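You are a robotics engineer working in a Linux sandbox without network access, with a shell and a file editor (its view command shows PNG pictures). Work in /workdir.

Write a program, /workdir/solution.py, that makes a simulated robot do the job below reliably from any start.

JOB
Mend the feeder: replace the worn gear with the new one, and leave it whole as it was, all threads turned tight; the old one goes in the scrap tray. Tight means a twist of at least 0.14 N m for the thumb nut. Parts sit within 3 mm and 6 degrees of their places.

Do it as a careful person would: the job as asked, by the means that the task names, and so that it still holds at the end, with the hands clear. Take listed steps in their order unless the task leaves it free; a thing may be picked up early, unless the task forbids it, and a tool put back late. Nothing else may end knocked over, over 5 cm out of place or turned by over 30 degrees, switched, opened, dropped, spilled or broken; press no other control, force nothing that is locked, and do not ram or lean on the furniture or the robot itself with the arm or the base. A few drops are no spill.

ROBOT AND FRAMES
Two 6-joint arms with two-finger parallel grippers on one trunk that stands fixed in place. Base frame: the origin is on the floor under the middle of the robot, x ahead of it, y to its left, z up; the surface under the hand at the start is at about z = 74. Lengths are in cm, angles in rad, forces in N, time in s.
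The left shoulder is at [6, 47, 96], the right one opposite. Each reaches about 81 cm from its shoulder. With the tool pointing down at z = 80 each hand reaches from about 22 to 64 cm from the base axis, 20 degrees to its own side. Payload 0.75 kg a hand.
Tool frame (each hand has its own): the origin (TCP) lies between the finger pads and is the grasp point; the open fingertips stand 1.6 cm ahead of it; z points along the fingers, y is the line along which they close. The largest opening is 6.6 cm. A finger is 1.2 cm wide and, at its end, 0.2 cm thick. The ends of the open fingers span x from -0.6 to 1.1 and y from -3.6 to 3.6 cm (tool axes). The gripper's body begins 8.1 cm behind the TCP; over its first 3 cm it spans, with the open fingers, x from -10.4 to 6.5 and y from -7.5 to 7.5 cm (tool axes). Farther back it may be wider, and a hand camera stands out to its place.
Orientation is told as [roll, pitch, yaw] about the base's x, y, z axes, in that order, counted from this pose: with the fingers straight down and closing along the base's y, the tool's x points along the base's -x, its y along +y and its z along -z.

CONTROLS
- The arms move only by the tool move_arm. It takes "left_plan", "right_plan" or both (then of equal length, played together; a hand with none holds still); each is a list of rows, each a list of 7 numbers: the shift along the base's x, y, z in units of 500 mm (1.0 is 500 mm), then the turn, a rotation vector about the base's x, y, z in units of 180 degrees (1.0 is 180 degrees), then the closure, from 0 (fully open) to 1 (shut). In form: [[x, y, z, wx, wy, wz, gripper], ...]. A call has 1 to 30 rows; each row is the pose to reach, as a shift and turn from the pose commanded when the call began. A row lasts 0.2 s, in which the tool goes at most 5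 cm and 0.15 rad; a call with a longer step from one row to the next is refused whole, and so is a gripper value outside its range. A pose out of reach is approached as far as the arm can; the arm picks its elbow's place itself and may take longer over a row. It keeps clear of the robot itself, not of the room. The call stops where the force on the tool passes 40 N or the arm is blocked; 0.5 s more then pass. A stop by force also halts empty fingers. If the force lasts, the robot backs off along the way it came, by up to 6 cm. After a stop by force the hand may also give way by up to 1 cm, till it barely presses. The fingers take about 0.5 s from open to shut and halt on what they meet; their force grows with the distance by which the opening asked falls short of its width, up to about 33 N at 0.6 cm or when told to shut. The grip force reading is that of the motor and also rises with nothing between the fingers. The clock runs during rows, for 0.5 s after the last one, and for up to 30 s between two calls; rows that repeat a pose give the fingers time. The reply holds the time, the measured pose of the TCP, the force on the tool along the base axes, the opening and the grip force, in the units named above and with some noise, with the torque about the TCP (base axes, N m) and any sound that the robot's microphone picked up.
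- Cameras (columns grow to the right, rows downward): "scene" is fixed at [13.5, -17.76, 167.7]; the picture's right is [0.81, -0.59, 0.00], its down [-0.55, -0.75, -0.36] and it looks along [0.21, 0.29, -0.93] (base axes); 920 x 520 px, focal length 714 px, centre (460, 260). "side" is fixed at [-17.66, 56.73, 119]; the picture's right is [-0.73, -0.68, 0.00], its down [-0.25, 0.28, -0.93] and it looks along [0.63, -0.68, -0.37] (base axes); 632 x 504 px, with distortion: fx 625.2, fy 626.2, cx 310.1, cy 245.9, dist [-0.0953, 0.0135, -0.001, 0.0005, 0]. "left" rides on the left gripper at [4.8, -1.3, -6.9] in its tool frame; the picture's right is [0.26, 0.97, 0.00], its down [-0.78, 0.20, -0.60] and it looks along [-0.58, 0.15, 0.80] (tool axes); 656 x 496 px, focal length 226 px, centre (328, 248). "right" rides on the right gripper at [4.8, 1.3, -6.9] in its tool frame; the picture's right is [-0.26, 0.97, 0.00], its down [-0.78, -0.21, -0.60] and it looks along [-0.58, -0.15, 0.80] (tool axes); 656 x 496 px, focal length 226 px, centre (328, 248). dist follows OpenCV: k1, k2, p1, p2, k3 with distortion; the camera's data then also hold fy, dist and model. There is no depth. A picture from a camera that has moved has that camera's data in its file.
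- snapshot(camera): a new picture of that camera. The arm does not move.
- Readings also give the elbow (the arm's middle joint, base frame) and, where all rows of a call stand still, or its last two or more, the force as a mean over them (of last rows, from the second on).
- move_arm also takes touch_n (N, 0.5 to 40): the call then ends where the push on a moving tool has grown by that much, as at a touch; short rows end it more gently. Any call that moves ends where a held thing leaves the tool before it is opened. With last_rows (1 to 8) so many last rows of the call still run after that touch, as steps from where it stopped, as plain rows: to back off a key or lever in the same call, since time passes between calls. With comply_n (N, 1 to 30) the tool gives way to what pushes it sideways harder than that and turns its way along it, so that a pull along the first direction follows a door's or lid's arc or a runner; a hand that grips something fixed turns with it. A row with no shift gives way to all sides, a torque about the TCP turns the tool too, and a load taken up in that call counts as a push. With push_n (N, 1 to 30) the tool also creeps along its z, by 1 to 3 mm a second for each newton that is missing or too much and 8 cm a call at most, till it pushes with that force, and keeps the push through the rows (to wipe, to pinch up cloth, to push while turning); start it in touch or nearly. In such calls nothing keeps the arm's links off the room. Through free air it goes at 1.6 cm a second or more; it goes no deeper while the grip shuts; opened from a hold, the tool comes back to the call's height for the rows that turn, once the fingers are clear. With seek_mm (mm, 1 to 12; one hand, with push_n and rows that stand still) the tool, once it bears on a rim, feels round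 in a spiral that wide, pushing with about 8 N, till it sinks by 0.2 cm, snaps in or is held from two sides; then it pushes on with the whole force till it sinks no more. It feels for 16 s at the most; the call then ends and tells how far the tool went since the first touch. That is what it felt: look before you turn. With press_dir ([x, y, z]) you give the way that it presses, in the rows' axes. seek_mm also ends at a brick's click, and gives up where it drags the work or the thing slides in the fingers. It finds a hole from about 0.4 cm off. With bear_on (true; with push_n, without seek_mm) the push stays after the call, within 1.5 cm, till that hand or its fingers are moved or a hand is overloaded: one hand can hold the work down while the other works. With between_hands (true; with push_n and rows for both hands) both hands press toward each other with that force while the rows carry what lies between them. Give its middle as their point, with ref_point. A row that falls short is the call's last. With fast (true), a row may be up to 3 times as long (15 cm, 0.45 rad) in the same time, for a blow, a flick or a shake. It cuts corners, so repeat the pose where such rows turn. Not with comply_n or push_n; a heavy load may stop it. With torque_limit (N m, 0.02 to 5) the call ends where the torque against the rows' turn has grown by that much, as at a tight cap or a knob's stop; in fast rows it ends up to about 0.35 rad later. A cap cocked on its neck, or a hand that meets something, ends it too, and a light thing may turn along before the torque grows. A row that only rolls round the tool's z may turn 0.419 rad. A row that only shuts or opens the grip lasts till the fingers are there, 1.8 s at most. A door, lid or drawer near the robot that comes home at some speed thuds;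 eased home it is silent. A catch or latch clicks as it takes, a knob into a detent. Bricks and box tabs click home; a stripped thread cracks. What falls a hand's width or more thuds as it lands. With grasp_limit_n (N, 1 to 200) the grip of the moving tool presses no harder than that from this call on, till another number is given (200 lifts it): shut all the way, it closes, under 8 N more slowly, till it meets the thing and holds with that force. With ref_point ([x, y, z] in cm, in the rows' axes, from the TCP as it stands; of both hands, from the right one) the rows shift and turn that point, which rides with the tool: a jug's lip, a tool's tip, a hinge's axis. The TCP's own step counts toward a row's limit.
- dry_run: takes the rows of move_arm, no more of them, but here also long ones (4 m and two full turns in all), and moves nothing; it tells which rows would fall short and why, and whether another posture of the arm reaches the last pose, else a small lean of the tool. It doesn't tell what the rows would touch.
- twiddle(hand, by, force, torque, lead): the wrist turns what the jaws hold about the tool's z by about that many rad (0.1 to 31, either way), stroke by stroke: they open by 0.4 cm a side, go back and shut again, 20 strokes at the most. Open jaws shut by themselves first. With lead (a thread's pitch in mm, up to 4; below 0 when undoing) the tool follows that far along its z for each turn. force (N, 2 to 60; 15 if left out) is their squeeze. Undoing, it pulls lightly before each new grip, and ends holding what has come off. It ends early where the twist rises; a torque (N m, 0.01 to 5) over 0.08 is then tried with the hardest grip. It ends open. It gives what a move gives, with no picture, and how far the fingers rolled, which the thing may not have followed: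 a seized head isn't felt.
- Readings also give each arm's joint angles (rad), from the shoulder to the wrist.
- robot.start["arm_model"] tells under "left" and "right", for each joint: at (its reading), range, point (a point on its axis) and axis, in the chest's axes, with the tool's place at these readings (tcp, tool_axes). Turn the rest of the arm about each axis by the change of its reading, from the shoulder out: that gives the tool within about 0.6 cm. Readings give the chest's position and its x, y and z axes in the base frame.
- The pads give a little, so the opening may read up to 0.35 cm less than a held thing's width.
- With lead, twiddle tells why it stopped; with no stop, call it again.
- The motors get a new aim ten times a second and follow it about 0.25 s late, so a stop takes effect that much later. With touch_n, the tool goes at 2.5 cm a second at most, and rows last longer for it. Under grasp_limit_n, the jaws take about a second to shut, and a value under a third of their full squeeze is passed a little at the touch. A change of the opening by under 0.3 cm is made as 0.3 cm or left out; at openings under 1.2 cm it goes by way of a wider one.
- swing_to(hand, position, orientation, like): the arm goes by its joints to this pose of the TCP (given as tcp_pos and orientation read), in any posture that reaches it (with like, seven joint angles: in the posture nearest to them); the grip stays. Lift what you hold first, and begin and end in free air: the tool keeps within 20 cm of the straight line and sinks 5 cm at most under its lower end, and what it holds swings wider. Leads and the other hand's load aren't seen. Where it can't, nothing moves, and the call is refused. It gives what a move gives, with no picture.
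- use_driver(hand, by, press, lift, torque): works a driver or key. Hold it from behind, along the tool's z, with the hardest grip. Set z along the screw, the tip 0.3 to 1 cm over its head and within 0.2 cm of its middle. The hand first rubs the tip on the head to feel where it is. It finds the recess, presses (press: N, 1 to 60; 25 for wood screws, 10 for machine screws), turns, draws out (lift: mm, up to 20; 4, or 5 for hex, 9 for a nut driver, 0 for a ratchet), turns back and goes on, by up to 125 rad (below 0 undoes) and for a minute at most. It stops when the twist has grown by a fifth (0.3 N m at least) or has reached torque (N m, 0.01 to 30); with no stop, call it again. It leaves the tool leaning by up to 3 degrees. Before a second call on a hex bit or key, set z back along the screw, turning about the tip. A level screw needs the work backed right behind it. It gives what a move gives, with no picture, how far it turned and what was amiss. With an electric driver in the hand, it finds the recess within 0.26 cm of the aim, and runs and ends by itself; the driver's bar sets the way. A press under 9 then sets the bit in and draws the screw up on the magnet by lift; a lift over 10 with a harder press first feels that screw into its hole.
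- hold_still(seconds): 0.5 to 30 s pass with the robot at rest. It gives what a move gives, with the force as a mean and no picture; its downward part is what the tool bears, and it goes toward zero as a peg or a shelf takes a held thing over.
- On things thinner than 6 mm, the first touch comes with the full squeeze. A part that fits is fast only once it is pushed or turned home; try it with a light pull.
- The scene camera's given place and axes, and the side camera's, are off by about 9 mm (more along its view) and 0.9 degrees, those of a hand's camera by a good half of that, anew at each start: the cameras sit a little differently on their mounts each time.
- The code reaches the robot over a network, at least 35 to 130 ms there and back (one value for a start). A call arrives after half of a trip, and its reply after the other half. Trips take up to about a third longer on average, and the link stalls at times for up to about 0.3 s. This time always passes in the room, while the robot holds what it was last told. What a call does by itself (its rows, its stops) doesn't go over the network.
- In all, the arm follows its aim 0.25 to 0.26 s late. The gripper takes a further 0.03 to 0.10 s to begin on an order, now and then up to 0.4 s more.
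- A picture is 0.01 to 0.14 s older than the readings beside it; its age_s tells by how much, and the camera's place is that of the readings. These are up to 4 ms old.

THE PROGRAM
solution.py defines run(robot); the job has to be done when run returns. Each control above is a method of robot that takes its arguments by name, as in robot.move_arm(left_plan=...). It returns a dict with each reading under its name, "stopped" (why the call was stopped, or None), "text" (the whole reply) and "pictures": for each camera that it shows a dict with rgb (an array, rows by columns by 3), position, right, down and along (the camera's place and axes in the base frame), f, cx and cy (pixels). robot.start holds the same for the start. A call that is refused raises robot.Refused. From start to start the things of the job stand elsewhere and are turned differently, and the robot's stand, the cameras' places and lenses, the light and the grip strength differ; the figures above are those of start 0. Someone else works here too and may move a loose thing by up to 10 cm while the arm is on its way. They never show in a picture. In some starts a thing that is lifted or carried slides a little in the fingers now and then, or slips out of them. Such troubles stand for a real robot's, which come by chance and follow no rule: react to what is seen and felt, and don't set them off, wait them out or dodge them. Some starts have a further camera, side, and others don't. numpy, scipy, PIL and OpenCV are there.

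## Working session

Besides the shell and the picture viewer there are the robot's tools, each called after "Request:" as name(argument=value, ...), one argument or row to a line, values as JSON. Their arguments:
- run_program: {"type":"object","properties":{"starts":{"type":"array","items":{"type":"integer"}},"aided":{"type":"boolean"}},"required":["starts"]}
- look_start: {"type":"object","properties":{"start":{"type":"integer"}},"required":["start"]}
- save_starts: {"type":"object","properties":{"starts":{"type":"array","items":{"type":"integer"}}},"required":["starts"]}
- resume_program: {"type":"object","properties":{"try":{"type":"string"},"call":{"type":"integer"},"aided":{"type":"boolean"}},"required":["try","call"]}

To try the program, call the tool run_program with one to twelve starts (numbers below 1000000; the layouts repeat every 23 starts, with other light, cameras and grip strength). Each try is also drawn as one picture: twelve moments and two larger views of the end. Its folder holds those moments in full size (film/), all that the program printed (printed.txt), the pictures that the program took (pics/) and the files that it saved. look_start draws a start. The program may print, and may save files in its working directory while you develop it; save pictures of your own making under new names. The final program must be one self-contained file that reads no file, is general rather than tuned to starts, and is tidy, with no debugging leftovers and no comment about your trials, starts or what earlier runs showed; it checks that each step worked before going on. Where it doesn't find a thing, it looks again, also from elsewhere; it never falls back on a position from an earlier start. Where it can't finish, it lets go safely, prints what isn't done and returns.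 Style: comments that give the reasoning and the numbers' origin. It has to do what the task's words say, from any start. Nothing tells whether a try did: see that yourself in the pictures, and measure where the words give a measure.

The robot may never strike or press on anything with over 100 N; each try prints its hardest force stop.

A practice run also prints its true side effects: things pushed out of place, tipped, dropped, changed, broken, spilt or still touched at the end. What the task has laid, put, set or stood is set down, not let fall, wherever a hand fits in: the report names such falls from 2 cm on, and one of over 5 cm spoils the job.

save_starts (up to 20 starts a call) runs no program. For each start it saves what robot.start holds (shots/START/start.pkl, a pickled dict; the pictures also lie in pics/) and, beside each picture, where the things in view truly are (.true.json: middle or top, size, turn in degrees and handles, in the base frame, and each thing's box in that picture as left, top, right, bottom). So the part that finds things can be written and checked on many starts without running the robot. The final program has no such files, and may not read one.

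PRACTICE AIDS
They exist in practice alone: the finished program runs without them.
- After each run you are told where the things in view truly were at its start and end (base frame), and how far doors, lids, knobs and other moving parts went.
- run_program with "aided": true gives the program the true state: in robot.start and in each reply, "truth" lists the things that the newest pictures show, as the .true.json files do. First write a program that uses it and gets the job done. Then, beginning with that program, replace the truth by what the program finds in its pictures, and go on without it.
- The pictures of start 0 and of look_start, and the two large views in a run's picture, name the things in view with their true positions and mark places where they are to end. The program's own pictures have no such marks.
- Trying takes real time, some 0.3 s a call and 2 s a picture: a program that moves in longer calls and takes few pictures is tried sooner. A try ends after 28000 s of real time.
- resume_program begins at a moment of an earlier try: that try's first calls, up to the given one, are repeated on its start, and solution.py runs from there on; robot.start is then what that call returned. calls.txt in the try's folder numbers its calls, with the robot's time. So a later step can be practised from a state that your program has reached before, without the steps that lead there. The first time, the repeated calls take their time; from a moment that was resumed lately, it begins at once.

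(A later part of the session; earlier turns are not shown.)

```bash
cd /workdir; cat src/30_vision.py
```

```text
# ---------------------------------------------------------------- pictures

def ramp(value, zero, one):
    return np.clip((value - zero) / (one - zero), 0, 1)


def tint(rgb):
    """Blueness, greenness and log brightness: shade changes only the last."""
    r, g, b = np.moveaxis(rgb, -1, 0)
    total = r + g + b + 1
    return np.stack([(b - r) / total, (2 * g - r - b) / total, np.log(total)], -1)


class View:
    """A picture, and where its camera is believed to be (axes: right, down, along).

    `slopes` are its colour gradients; `colours` tell from 0 to 1 how much a pixel looks like each
    stuff that has a colour of its own. Each ramp spans the gap between that stuff's colour ratios and
    those of the bench and the other stuffs. Grey and white things are known by their edges alone.
    """

    def __init__(self, picture):
        self.rgb = np.asarray(picture['rgb'], np.float32)
        self.f, self.centre = picture['f'], np.array([picture['cx'], picture['cy']]) - 0.5
        axes = np.array([picture['right'], picture['down'], picture['along']], float).T
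        self.pose = Pose(picture['position'], Rotation.from_matrix(axes).as_matrix())
        self.size = np.array(self.rgb.shape[1::-1])
        self.smooth = cv2.GaussianBlur(self.rgb, (0, 0), 1.0)
        self.slopes = [cv2.Sobel(self.smooth, -1, *way, ksize=1, scale=0.5) for way in ((1, 0), (0, 1))]
        r, g, b = np.moveaxis(self.smooth, -1, 0)
        total = r + g + b + 20
        self.colours = dict(
            yellow=ramp((g - b) / total, 0.03, 0.10) * ramp(g / (r + 1), 0.55, 0.68),
            red=ramp((r - g) / total, 0.08, 0.20) * ramp(g / (r + 1), 0.66, 0.52),
            blue=ramp((b - r) / total, 0.17, 0.28),
            brass=ramp((r - b) / total, 0.05, 0.14) * ramp(g / (r + 1), 0.45, 0.58),
            finger=ramp(self.smooth.max(-1), 85, 50))

    def project(self, points):
        q = self.pose.inv() @ points
        return self.centre + self.f * q[..., :2] / np.maximum(q[..., 2:], 0.5)

    def rays(self, pixels):
        xy = (np.asarray(pixels) - self.centre) / self.f
        return np.concatenate([xy, np.ones_like(xy[..., :1])], -1) @ self.pose.R.T

    def onto_level(self, point, z):
        """Where the line of sight through a point has this height."""
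        ray = point - self.pose.p
        return self.pose.p + ray * (z - self.pose.p[2]) / min(ray[2], -1e-3)

    def inside(self, pixels, margin=5):
        return ((pixels > margin) & (pixels < self.size - 1 - margin)).all(-1)

    def covered(self, bodies):
        """The pixels that these bodies take up, and two more all round."""
        mask = np.zeros(self.rgb.shape[:2], np.uint8)
        for model, pose in bodies:
            for piece in solids(model):
                if piece.points[:, 2].max() > FLOOR or piece.stuff == 'finger':
                    corners = self.project(pose @ piece.points).round().astype(np.int32)
                    cv2.fillConvexPoly(mask, cv2.convexHull(corners), 1)
        return cv2.dilate(mask, np.ones((5, 5))) > 0

    def without(self, bodies):
        """The same view, with the edges and colours of these bodies wiped out."""
        return self.only(~self.covered(bodies))

    def changed_since(self, earlier):
        """The same view with only what has changed. Grain makes up to 7 levels, the arms' shadows some more."""
        gain = np.median(self.smooth / (earlier.smooth + 1), axis=(0, 1))
        changed = np.linalg.norm(self.smooth - gain * earlier.smooth, axis=2) > 25
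        patches = cv2.erode(changed.astype(np.uint8), np.ones((3, 3)))      # thinner ones are edges that have crept
        return self.only(cv2.dilate(patches, np.ones((7, 7))) > 0)

    def only(self, keep):
        view = copy.copy(self)
        view.slopes = [slope * keep[..., None] for slope in self.slopes]
        view.colours = {stuff: colour * keep for stuff, colour in self.colours.items()}
        return view


class Outline:
    """The points of a body's outline that a view shows, with their normals in the picture.

    The outline of a convex piece is the hull of its projected corners. A point counts where
    the piece is the nearest thing just inside the line and other stuff lies just outside it.
    `others` are (model, pose) of whatever may hide the body or stand behind it. A `fine` outline
    has its points 3 px apart, not 5; from close by it shows the nut's lobes, and leaves out its
    flank, which is a mirror.
    """

    def __init__(self, view, model, pose, others=(), fine=True):
        own = solids(model)
        scene = [(piece, pose) for piece in own] + [(piece, at) for other, at in others for piece in solids(other)]
        stuffs = np.array([piece.stuff for piece, _ in scene] + ['air'])
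        scale = view.f / length(pose.p - view.pose.p)
        facing = unit(pose.inv() @ view.pose.p)[2]
        step, close = 3.0 if fine else 5.0, fine and scale > 13 and abs(facing) > 0.5
        found = [self.of_solid(view, piece, pose, step, k) for k, piece in enumerate(own)
                 if piece.sharp and not (close and piece.stuff == 'metal')]
        found += [self.of_ring(view, piece, pose, max(10, int(2 * np.pi * piece.radius * scale / step)), close)
                  for piece in model
                  if isinstance(piece, Ring) and piece.radius * scale > 3 and piece.looks * facing > 0.2]
        owner, points, normals = (np.concatenate(column) for column in zip(*found))
        pixels = view.project(pose @ points)
        rays = view.rays(np.concatenate([pixels + s * normals for s in (-1.6, -0.3, 0.3, 1.6)]))
        depth = np.array([piece.entry(at.inv() @ view.pose.p, rays @ at.R) for piece, at in scene])
        nearest = depth.min(0).reshape(4, -1)
        first = np.where(np.isfinite(nearest), depth.argmin(0).reshape(4, -1), -1)
        edge = ((stuffs[first[0]] == stuffs[owner]) & (first[1] == owner) & (stuffs[first[2]] == stuffs[first[3]])
                & (stuffs[first[2]] != stuffs[owner]) & (stuffs[first[2]] != 'finger'))
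        own_depth = (view.pose.inv() @ (pose @ points))[:, 2]
        ring = (owner < 0) & (first[1] < len(own)) & (nearest.min(0) > own_depth - 0.25)
        keep = np.where(owner < 0, ring, edge) & view.inside(pixels)
        self.points, self.pixels, self.normals = points[keep], pixels[keep], normals[keep]
        self.stuff = np.where(owner < 0, 'ring', stuffs[owner])[keep]

    @staticmethod
    def of_solid(view, solid, pose, step, index):
        corners = view.project(pose @ solid.points)
        a = cv2.convexHull(corners.astype(np.float32), returnPoints=False)[:, 0]
        b = np.roll(a, -1)
        sides = corners[b] - corners[a]
        lengths = np.linalg.norm(sides, axis=1) + 1e-9
        ends = np.r_[0, np.cumsum(lengths)]
        along = np.arange(step / 2, ends[-1], np.clip(step, ends[-1] / 400, ends[-1] / 16))
        k = np.searchsorted(ends, along, side='right') - 1
        share = ((along - ends[k]) / lengths[k])[:, None]
        normals = sides[k][:, ::-1] * [1, -1] / lengths[k, None]
        normals *= np.sign(((corners[a[k]] - corners.mean(0)) * normals).sum(1))[:, None]
        points = solid.points[a[k]] * (1 - share) + solid.points[b[k]] * share
        return np.full(len(k), index), points, normals

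    @staticmethod
    def of_ring(view, ring, pose, count, lobed):
        points = ring.points(4 * count, lobed)
        pixels = view.project(pose @ points)
        tangents = np.roll(pixels, -1, 0) - np.roll(pixels, 1, 0)
        normals = tangents[:, ::-1] * [1, -1] / (np.linalg.norm(tangents, axis=1, keepdims=True) + 1e-9)
        normals *= np.sign(((pixels - pixels.mean(0)) * normals).sum(1))[:, None]
        return np.full(count, -1), points[::4], normals[::4]

    def edges(self, view, reach):
        """The colour step nearest to each point along its normal: offset (px), and whether there is one."""
        s = np.arange(-reach - 1.5, reach + 1.51, 0.5)
        profile = 0
        for aside in (-1, 0, 1):
            at = self.pixels + aside * self.normals[:, ::-1] * [1, -1]
            at = (at[:, None] + s[:, None] * self.normals[:, None]).astype(np.float32)
            profile = profile + cv2.remap(view.rgb, at[..., 0], at[..., 1], cv2.INTER_CUBIC,
                                          borderMode=cv2.BORDER_REPLICATE) / 3
        step, s = np.linalg.norm(profile[:, 3:] - profile[:, :-3], axis=2), s[:-3] + 0.75
        peak = (step[:, 1:-1] >= step[:, :-2]) & (step[:, 1:-1] > step[:, 2:]) & (step[:, 1:-1] > 12)
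        merit = peak * np.minimum(step[:, 1:-1], 60) * np.exp(-0.5 * (s[1:-1] / reach) ** 2)
        i, j = np.arange(len(step)), merit.argmax(1) + 1
        before, here, after = step[i, j - 1], step[i, j], step[i, j + 1]
        return s[j] + 0.25 * (before - after) / np.minimum(before - 2 * here + after, -1e-3), peak.any(1)

    def match(self, view, reach, outward=0.0, strict=0.0):
        """How well the outline fits at each shift of up to `reach` px: colour steps across it, and the stuff's
        own colour inside but not outside. Edges of 14 levels a pixel count in full; if `strict`, those that
        cross the outline count against it, so that a busy surface scores no more than a plain one."""
        def around(image, pixel):
            return cv2.getRectSubPix(image, (2 * reach + 1,) * 2, tuple(pixel))

        def strength(slopes, way):
            slope = cv2.addWeighted(slopes[0], way[0], slopes[1], way[1], 0)
            return np.sqrt(np.einsum('ijk,ijk->ij', slope, slope)) / 14

        score = np.zeros((2 * reach + 1,) * 2)
        for pixel, normal, stuff in zip(self.pixels + outward * self.normals, self.normals, self.stuff):
            slopes = [around(slope, pixel) for slope in view.slopes]
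            step = strength(slopes, normal)
            if strict:
                along = strength(slopes, normal[::-1] * [1, -1])
                step = (step - strict * along) / np.maximum(np.hypot(step, along), 1)
            step = np.minimum(step, 1)
            if stuff in view.colours:
                colour = view.colours[stuff]
                step = 0.4 * step + 0.6 * (around(colour, pixel - 2.2 * normal) - around(colour, pixel + 2.2 * normal))
            score += step
        return score / max(len(self.pixels), 8)


def search(view, model, poses, others, reach, strict=0.0):
    """The best of these poses when each may slide across the view by `reach` px, and its score."""
    best = (-1.0, poses[0])
    for pose in poses:
        score = Outline(view, model, pose, others, fine=False).match(view, reach, strict=strict)
        v, u = np.unravel_index(score.argmax(), score.shape)
        if score[v, u] > best[0]:
            middle = pose @ middle_of(model)
            ray = view.rays(view.project(middle) + [u - reach, v - reach])
            swing = Pose(R=turn_onto(middle - view.pose.p, ray))
            best = (score[v, u], Pose(view.pose.p) @ swing @ Pose(-view.pose.p) @ pose)
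    return best[1], best[0]


class Fit:
    """A body's pose, drawn onto the edges in a view by robust least squares.

    `expected` and `spread` (a twist's standard deviations, or their covariance) hold what the
    picture leaves open. `share` is the part of the outline that found an edge within a pixel,
    `weight` what the picture tells about the twist (an inverse covariance).
    """

    def __init__(self, view, model, start, expected, spread, others=(), reaches=(4, 3, 2, 1.5)):
        spread = np.asarray(spread, float)
        prior = np.linalg.inv(spread if spread.ndim == 2 else np.diag(spread ** 2))
        self.pose, self.share, self.count, self.weight = start, 0.0, 0, np.zeros((6, 6))
        for reach in reaches:
            outline = Outline(view, model, self.pose, others)
            if len(outline.points) < 8:
                self.share = 0.0
                return
            offsets, there = outline.edges(view, reach)
            edges = outline.pixels + offsets[:, None] * outline.normals

            def misses(pose):
                return ((view.project(pose @ outline.points) - edges) * outline.normals).sum(1)

            for _ in range(4):
                miss = misses(self.pose)
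                slope = np.array([misses(self.pose.plus(e)) - miss for e in 1e-4 * np.eye(6)]).T / 1e-4
                # Neighbouring points err alike, so each counts as good to one pixel only.
                weights = there / (1 + (miss / (0.4 * reach)) ** 2)
                self.weight = slope.T @ (weights[:, None] * slope)
                pull = slope.T @ (weights * miss) + prior @ self.pose.minus(expected)
                self.pose = self.pose.plus(-np.linalg.solve(self.weight + prior, pull))
            good = there & (np.abs(misses(self.pose)) < 1.0)
            self.share, self.count = good.mean(), int(good.sum())


THERE = 1.0     # the merit of a part that is there is 1.1 or more; bare bench, dish or feeder give up to 0.95


def fit_part(view, name, starts, expected, spread, others):
    """The best fit of a part from these starts. Lobes are tried at three turns within their pitch.

    Its `merit`, 2 at best, adds to the share how clearly the edges run along the outline.
    """
    lobed = name == 'nut' or name == 'wheel' and expected.tilt > 1
    spins = [upright([0, 0, 0], angle * DEG) for angle in ((0, -10, 10) if lobed else (0,))]
    fit = max((Fit(view, MODEL[name], start @ spin, expected @ spin, spread, others)
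               for start in starts for spin in spins), key=attrgetter('share'))
    outline = Outline(view, MODEL[name], fit.pose, others)
    fit.merit, fit.size = fit.share + outline.match(view, 0, strict=1).max(), len(outline.points)
    return fit


def make_out(view, name, expected, others, reach):
    """How a loose thing lies, near its expected place: its pose, and the merit of that.

    Of the ways in which it can lie, the one wins that is farthest beyond chance, which a short
    outline is less easily. In a near tie it is taken to lie as expected. A leaning nut must win
    clearly: an upright one's face looks like that of one that leans as far to the view's other side.
    """
    model, middle, tries = MODEL[name], middle_of(MODEL[name]), []
    ground = Pose([*(expected @ middle)[:2], lowest(name, expected)])
    for tilt in (0, *FALLEN.get(name, ())):
        lying = 0 < tilt < 180
        spins = range(0, 360, 20) if lying else (0,) if name in FALLEN else range(-12, 13, 6)
        rests = [ground @ resting(name, tilt * DEG, expected.yaw + spin * DEG) for spin in spins]
        found = [(*search(view, model, [rest], others, reach, strict=1), rest) for rest in rests]
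        for start, _, rest in sorted(found, key=itemgetter(1))[-4:]:
            rest = rest.shifted((start @ middle - rest @ middle) * [1, 1, 0])
            fit = fit_part(view, name, [start], rest, [2, 2, 0.1] + [0.1 if lying else 0.01] * 2 + [0.2], others)
            heading = np.arctan2(*fit.pose.R[1::-1, 2]) if lying else expected.yaw if name in FALLEN else fit.pose.yaw
            rest = resting(name, tilt * DEG, heading)
            bias = 0.5 if abs(tilt * DEG - expected.tilt) < 0.3 else -1.5 if 0 < tilt < 90 else 0
            evidence = np.sqrt(fit.size) * (fit.merit - 0.9) + bias
            tries.append((evidence, rest.shifted(fit.pose @ middle - rest @ middle), fit.merit))
            LOG('   way', name, tilt, heading / DEG, 0, fit.share, fit.size, fit.merit - fit.share, 0, 0, fit.pose @ middle, fit.pose.tilt / DEG)  #dbg
    return max(tries, key=itemgetter(0))[1:]


def scan(view, bench, model, rests, others):
    """Every place on the bench where a body may be lying in one of these poses, as (merit, pose).

    The bench is gone over in tiles small enough for the outline to stay alike. The merit is the
    outline's match, less half the match 5 px farther out, which is high only amid clutter.
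    """
    wiped, middle, found = view.without(others), middle_of(model), []
    step = max(int((view.pose.p[2] - BENCH) / 8 / Bench.CELL), 1)
    for tile in Bench.GRID[::step, ::step][bench.outside[::step, ::step] < 0.7 * step * Bench.CELL]:
        if not view.inside(view.project(tile)):
            continue
        reach = int(0.6 * step * Bench.CELL * view.f / length(tile - view.pose.p)) + 2
        pose, score = search(wiped, model, [Pose(tile) @ rest for rest in rests], (), reach)
        rest = min(rests, key=lambda rest: length(pose.minus(rest)[3:]))
        pose = rest.shifted(view.onto_level(pose @ middle, BENCH + (rest @ middle)[2]) - rest @ middle)
        if score > 0.4 and bench.top[bench.cell(pose.p)]:
            pose = Fit(view, model, pose, pose, [1, 1, 0.02, 0.005, 0.005, 0.2], others).pose
            outline = Outline(view, model, pose, others)
            merit = outline.match(wiped, 1).max() - 0.5 * max(outline.match(wiped, 0, outward=5).max(), 0)
            found.append((merit, pose))
    return found
```

```bash
cd /workdir; cat src/35_bench.py src/40_hand.py
```

```text
class Bench:
    """The bench top as one view shows it, laid out in square cells.

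    `bare` is where the bench's own colour shows. `top` also takes in whatever is narrower than
    16 cm, so the things of the job lie within it, and the leaflet with its drawings does not.
    """

    CELL = 0.25
    GRID = np.stack(np.meshgrid(np.arange(10, 80, CELL), np.arange(-50, 50, CELL), [BENCH], indexing='ij'), -1)[:, :, 0]

    def __init__(self, view):
        pixels = view.project(self.GRID).astype(np.float32)
        flat = cv2.remap(view.smooth, pixels[..., 0], pixels[..., 1], cv2.INTER_LINEAR)
        # The hands' common working area is mostly bare. The bench's tint varies by 0.015 across it,
        # and is 0.04 or more from that of grey and white things.
        working = (np.abs(self.GRID[..., :2] - [40, 5]) < [10, 20]).all(-1) & view.inside(pixels)
        self.colour = np.median(tint(flat[working]), axis=0)
        bare = (np.abs(tint(flat) - self.colour) < [0.03, 0.025, 0.45]).all(-1).astype(np.uint8)
        pieces = cv2.connectedComponents(cv2.morphologyEx(bare, cv2.MORPH_OPEN, self.disc(1)))[1]
        self.bare = pieces == np.bincount(pieces[working])[1:].argmax() + 1
        rim = len(self.disc(16))
        top = cv2.morphologyEx(np.pad(self.bare, rim).astype(np.uint8), cv2.MORPH_CLOSE, self.disc(16))
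        self.top = top[rim:-rim, rim:-rim] > 0
        self.room, self.inland, self.outside = (distance_transform_edt(np.pad(mask, 1))[1:-1, 1:-1] * self.CELL
                                                for mask in (self.bare, self.top, ~self.top))

    def disc(self, diameter):
        return cv2.getStructuringElement(cv2.MORPH_ELLIPSE, (int(diameter / self.CELL) | 1,) * 2)

    def cell(self, points):
        index = np.round((np.asarray(points)[..., :2] - self.GRID[0, 0, :2]) / self.CELL).astype(int)
        return tuple(np.clip(index, 0, np.array(self.top.shape) - 1).T)

    def gap(self, points):
        """How far points keep from what borders the top. That is taken to rise at 50 degrees, as the leaflet does."""
        out = self.outside[self.cell(points)] - self.inland[self.cell(points)]
        return ((points[:, 2] - BENCH) * np.cos(50 * DEG) - out * np.sin(50 * DEG)).min()


# ---------------------------------------------------------------- a hand

class Mishap(Exception):
    """A step has not worked, but may when it is begun afresh."""


class Trouble(Exception):
    """The job can't be finished."""


# Command minus reading, per joint (rad): its mean under the arm's own weight, and the friction's
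# dead band to either side of that, as they read when the arm steps to and fro in free air.
SAG = np.array([0.0, -0.023, -0.010, 0.0, 0.0, 0.0])
PLAY = np.array([0.004, 0.016, 0.008, 0.002, 0.003, 0.007])
WRIST = 20.0        # from the TCP back to the wrist's centre
EASY_REACH = 59.3   # from the shoulder to the wrist's centre; the straight arm has 60.5
STRAIGHT = 0.45     # least reading of the elbow, which is straight at 0.21
TRUNK = 26.0        # least x of a low, upright tool: the robot guards its trunk from 25.3 on
STROKE = 2.85       # the wrist rolls this far to either side of its middle
OPENING = 6.7       # opening per unit of closure, with the pads just touching at closure 0.99
ROW_UNITS = np.repeat([50, np.pi], 3)


class Hand:
    """An arm with its gripper and camera, steered by where the tool truly is.

    The readings are off by joint zero errors, and the camera by its mount. Those are estimated
    (a Kalman filter) from every picture that shows the feeder or the fingers. The state is:
    6 joint offsets, the mount's twist in the tool frame, and a shift of the arm's base.
    """

    def __init__(self, robot, side):
        self.robot, self.side, self.sign = robot, side, 1 if side == 'left' else -1
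        model, chest = robot.start['arm_model'][side], np.array(robot.start['chest position'])
        self.joints = [j for j, axis in enumerate(model['axis']) if any(axis)]
        self.zero = np.array(model['at'])[self.joints]
        self.limits = np.array(model['range'])[self.joints] + [0.06, -0.06]
        self.limits[2, 0] = STRAIGHT
        self.axes = [unit(model['axis'][j]) for j in self.joints]
        self.pivots = [chest + model['point'][j] for j in self.joints]
        self.home = Pose(chest + model['tcp'], Rotation.from_matrix(np.array(model['tool_axes']).T).as_matrix())
        self.shoulder = self.pivots[1]
        # The left camera's right, down and along in the tool frame; the right camera is its mirror image.
        axes = np.array([[0.2562, 0.9666, 0], [-0.7755, 0.2055, -0.597], [-0.577, 0.153, 0.8023]])
        axes[[0, 1, 2], [0, 1, 1]] *= self.sign
        self.given_mount = Pose([4.8, -1.3 * self.sign, -6.9], Rotation.from_matrix(axes.T).as_matrix())
        self.forget()
        self.closure, self.heard, self.calibrated = 0.0, set(), False
        self.held = self.grip = self.held_width = None
        self.q = np.array(robot.start[side + '_joint angles'])[self.joints]
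        self.take(robot.start)
        self.command = self.q + SAG / 2
        # A picture's data give the read pose too, but for a fixed offset.
        seen = View(robot.start['pictures'][side]).pose @ self.given_mount.inv()
        self.picture_offset = self.chain(self.q)[0].minus(seen)

    # ---- kinematics

    def chain(self, q):
        """The tool's pose at these joint angles, and its twist per joint."""
        pose, axes, pivots = Pose(), [], []
        for axis, pivot, angle in zip(self.axes, self.pivots, q - self.zero):
            axes.append(pose.R @ axis)
            pivots.append(pose @ pivot)
            R = turn(axis * angle)
            pose = pose @ Pose(pivot - R @ pivot, R)
        pose = pose @ self.home
        return pose, np.r_[np.cross(axes, pose.p - np.array(pivots)).T, np.transpose(axes)]

    def solve(self, pose, q, limits):
        """Joint angles for a pose. At a joint's limit the place goes first and the tool leans."""
        scale = np.array([1, 1, 1, 1.5, 1.5, 1.5])
        low, high = limits.T
        for _ in range(40):
            at, jacobian = self.chain(q)
            miss, jacobian = scale * pose.minus(at), scale[:, None] * jacobian
            free = np.ones(6, bool)
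            for _ in range(2):
                J = jacobian * free
                step = np.linalg.solve(J.T @ J + 1e-3 * np.eye(6), J.T @ miss)
                free &= ~(((q <= low) & (step < 0)) | ((q >= high) & (step > 0)))
            last, q = q, np.clip(q + step * min(1, 0.3 / (np.abs(step).max() + 1e-9)), low, high)
            if np.abs(q - last).max() < 2e-5:
                break
        return q

    def true_pose(self, q, error=None):
        error = self.error if error is None else error
        return self.chain(q + error[:6])[0].shifted(error[12:])

    def angles_for(self, pose, q=None, elbow=np.inf):
        """The readings at which the tool truly has this pose, with the elbow moved by so much at most."""
        q, limits = self.q if q is None else q, np.r_[self.limits[:5], [[-np.inf, np.inf]]]
        limits[2] = np.clip(limits[2], q[2] - elbow, q[2] + elbow)
        q = self.solve(pose.shifted(-self.error[12:]), q + self.error[:6], limits + self.error[:6, None])
        q = q - self.error[:6]
        return np.r_[q[:5], np.clip(wrap(q[5]), *self.limits[5])]

    def leaned(self, pose):
        """The pose, leaned about the fingertips till the wrist is within easy reach, and that lean.

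        Near the trunk it leans the other way: each 6 degrees let the fingertips come 1 cm closer.
        """
        lean = min(6 * (TRUNK - self.chain(self.angles_for(pose))[0].p[0]), 24) * DEG
        if lean > 0:
            return pose.turned(turn([0, lean, 0]), [0, 0, TIP]), lean
        shoulder = self.shoulder + self.error[12:]
        axis = unit(np.cross(UP, shoulder - pose.p))
        for lean in np.arange(60) * DEG:
            tool = pose.turned(turn(axis * lean), [0, 0, TIP])
            if length(tool @ [0, 0, -WRIST] - shoulder) < EASY_REACH:
                break
        return tool, lean

    def attains(self, pose):
        """Whether the wrist's joints allow this pose, with the wrist clear of the trunk."""
        q = self.angles_for(pose)
        return (abs(q[5]) < STROKE and length(self.true_pose(q).minus(pose)[3:]) < 3 * DEG
                and (pose @ [0, 0, -WRIST])[0] > min(TRUNK, pose.p[0]) - 4)

    def reaches(self, pose):
        return self.leaned(pose)[1] == 0 and self.attains(pose)

    def way_to(self, places):
        """How far places are from the shoulder, seen from above."""
        return np.linalg.norm((places - self.shoulder - self.error[12:])[..., :2], axis=-1)

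    def lean_at(self, place):
        return self.leaned(pointing_down(place + UP * (TIP + 1)))[1]

    def camera(self, error=None):
        error = self.error if error is None else error
        return self.true_pose(self.q, error) @ self.given_mount.plus(error[6:12])

    @property
    def pose(self):
        return self.true_pose(self.q)

    @property
    def point(self):
        """The point of the tool that is steered: the foot of what it holds upright, or else between the fingertips."""
        return self.grip.p if self.held and not self.holds_fallen else np.array([0, 0, TIP])

    @property
    def holds_fallen(self):
        return self.grip.tilt < 150 * DEG

    def height_at(self, pose):
        return (pose @ self.point)[2] - BENCH

    @property
    def height(self):
        return self.height_at(self.pose)

    # ---- readings and their errors

    def forget(self):
        """Before any picture, the errors are only known by their told size."""
        joints, mount, base = np.array([2.5, 1, 1, 3, 3, 3]) * DEG, [0.45] * 3 + [0.4 * DEG] * 3, [1.5, 1.5, 0.4]
        self.error, self.doubt = np.zeros(15), np.diag(np.r_[joints, mount, base] ** 2)

    def widened(self, shift):
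        """The doubt of the errors, were the arm also off by about this shift and each joint by 0.3 degrees."""
        return self.doubt + np.diag(np.square([0.3 * DEG] * 6 + [0] * 6 + shift))

    def take(self, reply):
        """Note a reply. The joint readings are coarse; the TCP's reading gives finer angles."""
        def read(name):
            return reply[f'{self.side}_{name}']
        R = Rotation.from_euler('xyz', read('orientation')).as_matrix() @ TOOL_DOWN
        self.moved_to(self.refined(Pose(read('tcp_pos'), R), np.array(read('joint angles'))[self.joints]))
        self.width, self.stopped = read('width'), reply['stopped']
        self.force = np.array(reply.get(self.side + '_mean force', read('wrist_force')))
        self.twist = -np.array(read('wrist_torque')) @ R[:, 2]      # against turning clockwise
        for line in reply['text'].splitlines():
            if line.startswith('heard'):
                self.heard.update(re.findall('[a-z]+', line))
        self.reply = reply  #dbg
        NOTE(self, reply)  #dbg

    @property
    def bearing(self):
        """The upward force on the tool as the shoulder alone tells it; the elbow's friction drops out."""
        arm = self.chain(self.q)[0] @ [0, 0, -WRIST] - self.shoulder
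        return self.force[2] - arm[2] * (self.force[:2] @ arm[:2]) / (arm[:2] @ arm[:2])

    def refined(self, pose, q):
        """Joint angles that suit a pose, read to 0.01 cm and 1 mrad, and these angles, read to 4 mrad."""
        at, jacobian = self.chain(q)
        J = jacobian / np.r_[[0.01] * 3, [0.001] * 3][:, None]
        miss = pose.minus(at) / np.r_[[0.01] * 3, [0.001] * 3]
        return q + np.linalg.solve(J.T @ J + np.eye(6) / 0.004 ** 2, J.T @ miss)

    def moved_to(self, q):
        """The links bend differently in another posture, so old pictures count for less there."""
        way = length(self.chain(q)[0].p - self.chain(self.q)[0].p) + 3 * abs(q[5] - self.q[5])
        drift = np.r_[np.array([0.01, 0.015, 0.015, 0.03, 0.03, 0.02]) * DEG, np.zeros(6), [0.004] * 3]
        self.doubt = self.doubt + np.diag(drift ** 2) * way
        self.q = q

    def sensitivity(self, measure):
        now = measure(self.error)
        return np.array([measure(self.error + e).minus(now) for e in 1e-4 * np.eye(15)]).T / 1e-4

    def learn(self, measure, fit, floor):
        """Correct the errors so that measure(errors), a pose, comes to what a fit has found."""
        H = self.sensitivity(measure)
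        noise = np.linalg.inv(fit.weight + 1e-6 * np.eye(6)) + np.diag(np.square(floor))
        gain = self.doubt @ H.T @ np.linalg.inv(H @ self.doubt @ H.T + noise)
        self.error = self.error + gain @ fit.pose.minus(measure(self.error))
        self.doubt = (np.eye(15) - gain @ H) @ self.doubt
        self.doubt = (self.doubt + self.doubt.T) / 2

    def look(self):
        view = View(self.robot.snapshot(camera=self.side)['pictures'][self.side])
        self.moved_to(self.refined((view.pose @ self.given_mount.inv()).plus(self.picture_offset), self.q))
        view.pose = self.camera()
        return view

    def in_the_way(self):
        """What rides with the hand and hides things from its camera."""
        riders = [(fingers(self.width), self.pose)]
        return riders + ([(MODEL[self.held], self.pose @ self.grip)] if self.held else [])

    def see_fingers(self, view):
        """Find the camera's mount from where the fingers show."""
        model, tool, camera = fingers(self.width), self.pose, view.pose
        starts = [tool.shifted(camera.R[:, 2] * d) for d in (-0.8, -0.4, 0, 0.4, 0.8)]
        start = search(view, model, starts, (), 36)[0]      # 1 cm of error in the mount makes about 25 px
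        start = Pose(start @ [0, 0, TIP] - tool.R[:, 2] * TIP, tool.R)
        fit = Fit(view, model, start, tool, [0.5] * 3 + [0.4 * DEG] * 3, reaches=(6, 4, 3, 2, 1.5))
        LOG('fingers', self.side, fit.share, fit.count, fit.pose.minus(tool))  #dbg
        if fit.share < 0.7:
            return False
        self.learn(lambda e: camera @ self.given_mount.plus(e[6:12]).inv(), fit, [0.02] * 3 + [0.2 * DEG] * 3)
        view.pose = self.camera()
        return True

    def see_fixed(self, view, model, place, others=()):
        """Correct the errors from the feeder, whose place is known. It is sought within twice their deviation."""
        camera, others = view.pose, list(others) + self.in_the_way()

        def shown(error):
            return camera @ self.camera(error).inv() @ place

        def sought(doubt):
            H = self.sensitivity(shown)
            spread = 4 * H @ doubt @ H.T + np.diag(np.square([0.1] * 3 + [0.5 * DEG] * 3))
            scale = view.f / length(place.p - camera.p)
            reach = int(np.clip(scale * np.sqrt(np.trace(spread[:3, :3])), 6, 60))
            starts = [place]
            if reach > 15:      # so far off, the outline's size, turn and parallax differ too
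                middle = Pose(place.p + 5 * UP)
                starts = [middle @ Pose(unit(middle.p - camera.p) * d, turn(UP * a * DEG)) @ middle.inv() @ place
                          for a in (-7, -3.5, 0, 3.5, 7) for d in (-1, 0, 1)]
                starts += [place.shifted(0.9 * way.R[0]) for way in turns(360, 45)]
            start = search(view, model, starts, others, reach)[0]
            self.reach = reach  #dbg
            return Fit(view, model, start, place, spread, others, (6, 5, 4, 3, 2, 1.5) if reach > 15 else (3, 2, 1.5))

        fit = sought(self.doubt)
        # From right over the feeder, 0.85 or more of its outline fits. If less does, the errors were learnt wrongly.
        if fit.share < 0.8 and length((self.pose.p - place.p)[:2]) < 6:
            doubt = self.widened([0.7] * 3)
            wider = sought(doubt)
            LOG('WIDER', fit.share, wider.share)  #dbg
            if wider.share > 0.85:
                fit, self.doubt = wider, doubt
        LOG('fixed', self.side, self.reach, fit.share, fit.count, (fit.pose @ [0, 0, 8] - place @ [0, 0, 8]), fit.pose.minus(place)[3:] / DEG)  #dbg
        if fit.share < 0.6 or fit.count < 50:
            return False
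        self.learn(shown, fit, [0.01] * 3 + [0.1 * DEG] * 3)
        view.pose = self.camera()
        return True

    def see_held(self, view, others):
        """Find how the held part sits. The pads fix it along y; it may have slid or tipped between them."""
        tool, model, others = self.pose, MODEL[self.held], list(others) + [(fingers(self.width), self.pose)]
        expected, axes = tool @ self.grip, np.kron(np.eye(2), tool.R)
        tipping = dict(cover=5, new=3).get(self.held, 1.5) * DEG     # the tilt of the other parts hardly shows
        spinning = 5 * DEG if self.held == 'nut' else 1 * DEG
        spread = axes @ np.diag(np.square([0.4, 0.04, 0.25, 1 * DEG, tipping, spinning])) @ axes.T
        fit = fit_part(view, self.held, [expected], expected, spread, others)
        start = search(view, model, [expected.shifted(tool.R[:, 2] * d) for d in (-0.4, 0, 0.4, 0.8)], others, 14)[0]
        moved = fit_part(view, self.held, [start], expected, spread, others)
        LOG('held', self.held, fit.share, fit.count, (tool.inv() @ fit.pose).minus(self.grip) / np.repeat([1, DEG], 3), '|', moved.share, moved.count, (tool.inv() @ moved.pose).minus(self.grip) / np.repeat([1, DEG], 3))  #dbg
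        fit = moved if moved.share > fit.share + 0.02 else fit
        if fit.share > 0.45:
            self.grip = tool.inv() @ fit.pose

    # ---- motion

    def ended(self, reply):
        """Note how a move has ended. False if it was stopped, which also moves the command to where the arm is."""
        self.take(reply)
        if self.stopped:
            self.command = self.q.copy()
        if self.held and ('left the tool' in (self.stopped or '') or self.width < 0.6 * self.held_width):
            lost, self.held = self.held, None
            raise Mishap(f'the {PARTS[lost].title} slipped out of the fingers')
        return not self.stopped

    def play(self, rows, **options):
        return self.ended(self.robot.move_arm(**{self.side + '_plan': rows}, **options))

    def send(self, commands):
        """Play joint commands as rows, with more put between them to keep under a row's 5 cm and 0.15 rad."""
        waypoints = [self.chain(self.command)[0]]
        for command in commands:
            last = waypoints[-1]
            twist = self.chain(command)[0].minus(last)
            n = max(1, int(np.ceil(max(length(twist[:3]) / 4.5, length(twist[3:]) / 0.14))))
            waypoints += [last.plus(twist * (i + 1) / n) for i in range(n)]
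        for i in range(0, len(waypoints) - 1, 30):
            origin, part = waypoints[i], waypoints[i + 1:i + 31]
            if not self.play([np.r_[pose.minus(origin) / ROW_UNITS, self.closure].tolist() for pose in part]):
                return False
        self.command = np.array(commands[-1])
        return True

    def swing(self, q):
        """Go to these joint angles. Rows only shift the command; after this it is known exactly."""
        like = np.zeros(7)
        like[self.joints] = q
        pose = self.chain(q)[0]
        angles = Rotation.from_matrix(pose.R @ TOOL_DOWN).as_euler('xyz')
        reply = self.robot.swing_to(hand=self.side, position=pose.p.tolist(), orientation=angles.tolist(),
                                    like=like.tolist())
        self.command = q
        return self.ended(reply)

    def travel(self, *poses):
        """Go through free air along straight lines, to within a few millimetres."""
        q, steps = self.q, []
        for pose in poses:
            start, end = q, self.angles_for(pose, q)
            a, b = self.true_pose(start).p, self.true_pose(end).p
            n = max(2, int(np.ceil(max(length(b - a) / 3, np.abs(end - start).max() / 0.12))))
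            for share in np.arange(1, n + 1) / n:
                between = start + (end - start) * share
                before, q = q, self.angles_for(Pose(a + (b - a) * share, self.true_pose(between).R), between)
                steps.append(q + SAG + 0.6 * np.clip((q - before) / 0.003, -1, 1) * PLAY)
        if not self.send(steps + steps[-1:]):
            raise Mishap(f'the {self.side} arm was stopped on its way')

    def step(self, goal, rise):
        """Rise by so much (sink, if below 0) while the steered point is brought over its place in `goal`.

        The wrist has the least friction, so it takes out the last 0.15 cm, and the lean that this
        leaves is put up with to 1 degree. Errors are taken out by 0.6 per step, as joints slip in
        jerks. Where the base or the shoulder has to turn round, its command skips the dead band.
        A nearly straight elbow is kept almost still, since for each millimetre of reach it moves the
        hand up or down by seven. Rows would bend it all the same, so the joints are then told directly.
        """
        now, point = self.pose, self.point
        aim = self.true_pose(self.angles_for(goal.shifted(UP * (self.height + rise - self.height_at(goal)))))
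        miss, spin = 0.6 * (goal @ point - now @ point)[:2], 0.6 * aim.minus(now)[3:]
        coarse = beyond(miss, 0.6 * 0.15)
        R = turn(np.r_[beyond(spin[:2], 0.6 * DEG), beyond(spin[2:], 0.15 * DEG)])
        elbow = np.interp(self.q[2], [0.55, 0.8, 1.2], [0.002, 0.012, 0.1])
        way = self.angles_for(now.turned(R, point).shifted(np.r_[coarse, rise]), elbow=elbow) - self.q
        wrist = self.chain(self.q + self.error[:6])[1][:, 3:5]
        lever = wrist[:3] + np.cross(wrist[3:].T, now.R @ point).T
        way[3:5] += np.linalg.solve(lever[:2], miss - coarse)
        wish = [np.sign(way[0]) * (abs(way[0]) > 0.0007), -np.sign(rise), 0, 0, 0, 0]
        lacking = SAG + 0.6 * PLAY * wish - (self.command - self.q)
        slack = np.where(lacking * wish > 0, lacking, 0)
        rows = max(1, int(abs(rise) / 0.3))
        commands = [self.command + slack + way * (i + 1) / rows for i in range(rows)]
        done = self.swing(commands[-1]) if self.q[2] < 0.6 else self.send(commands)
        STATE(self, '   step', goal)  #dbg
        # The shoulder pushes with 0.6 N for each mrad of lead. With far less, the robot has held the rows back.
        if (self.command - self.q)[1] > 0.02 + 0.002 * max(self.bearing, 0):
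            LOG('NOTE held back')  #dbg
            self.relax()
            return False
        return done

    def slide(self, goal, pace=0.3, limit=7.0, until=None):
        """Go straight up or down to a pose. False if more than `limit` N resist; free air reads up to 5."""
        way = np.sign(self.height_at(goal) - self.height)
        for _ in range(60):
            rest = way * (self.height_at(goal) - self.height)
            if rest < 0.1 or until in self.heard:
                return True
            if not self.step(goal, way * min(rest, pace)) or -way * self.bearing > limit:
                break
        return False

    def rise(self, by, limit=12.0):
        return self.slide(self.pose.shifted(UP * by), 0.45, limit)

    def settle(self, goal, within=0.07):
        """Take out what is left of the error. Near full stretch a step may overshoot by 0.6 cm in height.

        Where the height is good, a slight sinking keeps the shoulder's friction one way.
        """
        for attempt in range(12):
            miss = goal @ self.point - self.pose @ self.point
            level = abs(miss[2]) < 0.17 + 0.01 * attempt
            if level and length(miss[:2]) < within + 0.01 * attempt or self.bearing > 8:
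                return
            self.step(goal, -0.02 if level else 0.7 * miss[2])

    def feel(self, wide):
        """Let the robot feel round for the hole in a spiral so many mm wide, and push the load down into it."""
        down = self.chain(self.angles_for(self.pose.shifted(-UP)))[0].p - self.chain(self.q)[0].p
        self.play([[0] * 6 + [self.closure]] * 2, push_n=10, seek_mm=wide, press_dir=unit(down).tolist())
        STATE(self, 'felt')  #dbg
        self.relax()

    def relax(self):
        """Put every joint's command in the middle of its dead band: the tool then pushes nowhere."""
        self.swing(self.q + SAG)

    def set_opening(self, width):
        self.closure = float(np.clip(0.99 - width / OPENING, 0, 1))
        self.send([self.command] * 2)

    def roll(self, angle):
        """Turn the last joint alone, in rows of under 0.419 rad; more than 0 is anticlockwise from above."""
        calls = int(np.ceil(abs(angle) / 3))
        for _ in range(calls):
            part = self.sign * angle / calls
            n, axis = int(np.ceil(abs(part) / 0.4)), self.chain(self.command)[1][3:, 5]
            rows = [[0, 0, 0, *(axis * part * (i + 1) / n / np.pi), self.closure] for i in range(n)]
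            if not self.play(rows):
                raise Mishap(f'the {self.side} wrist was stopped')
            self.command = self.command + [0, 0, 0, 0, 0, part]

    @property
    def rolled(self):
        return self.sign * self.q[5]
```

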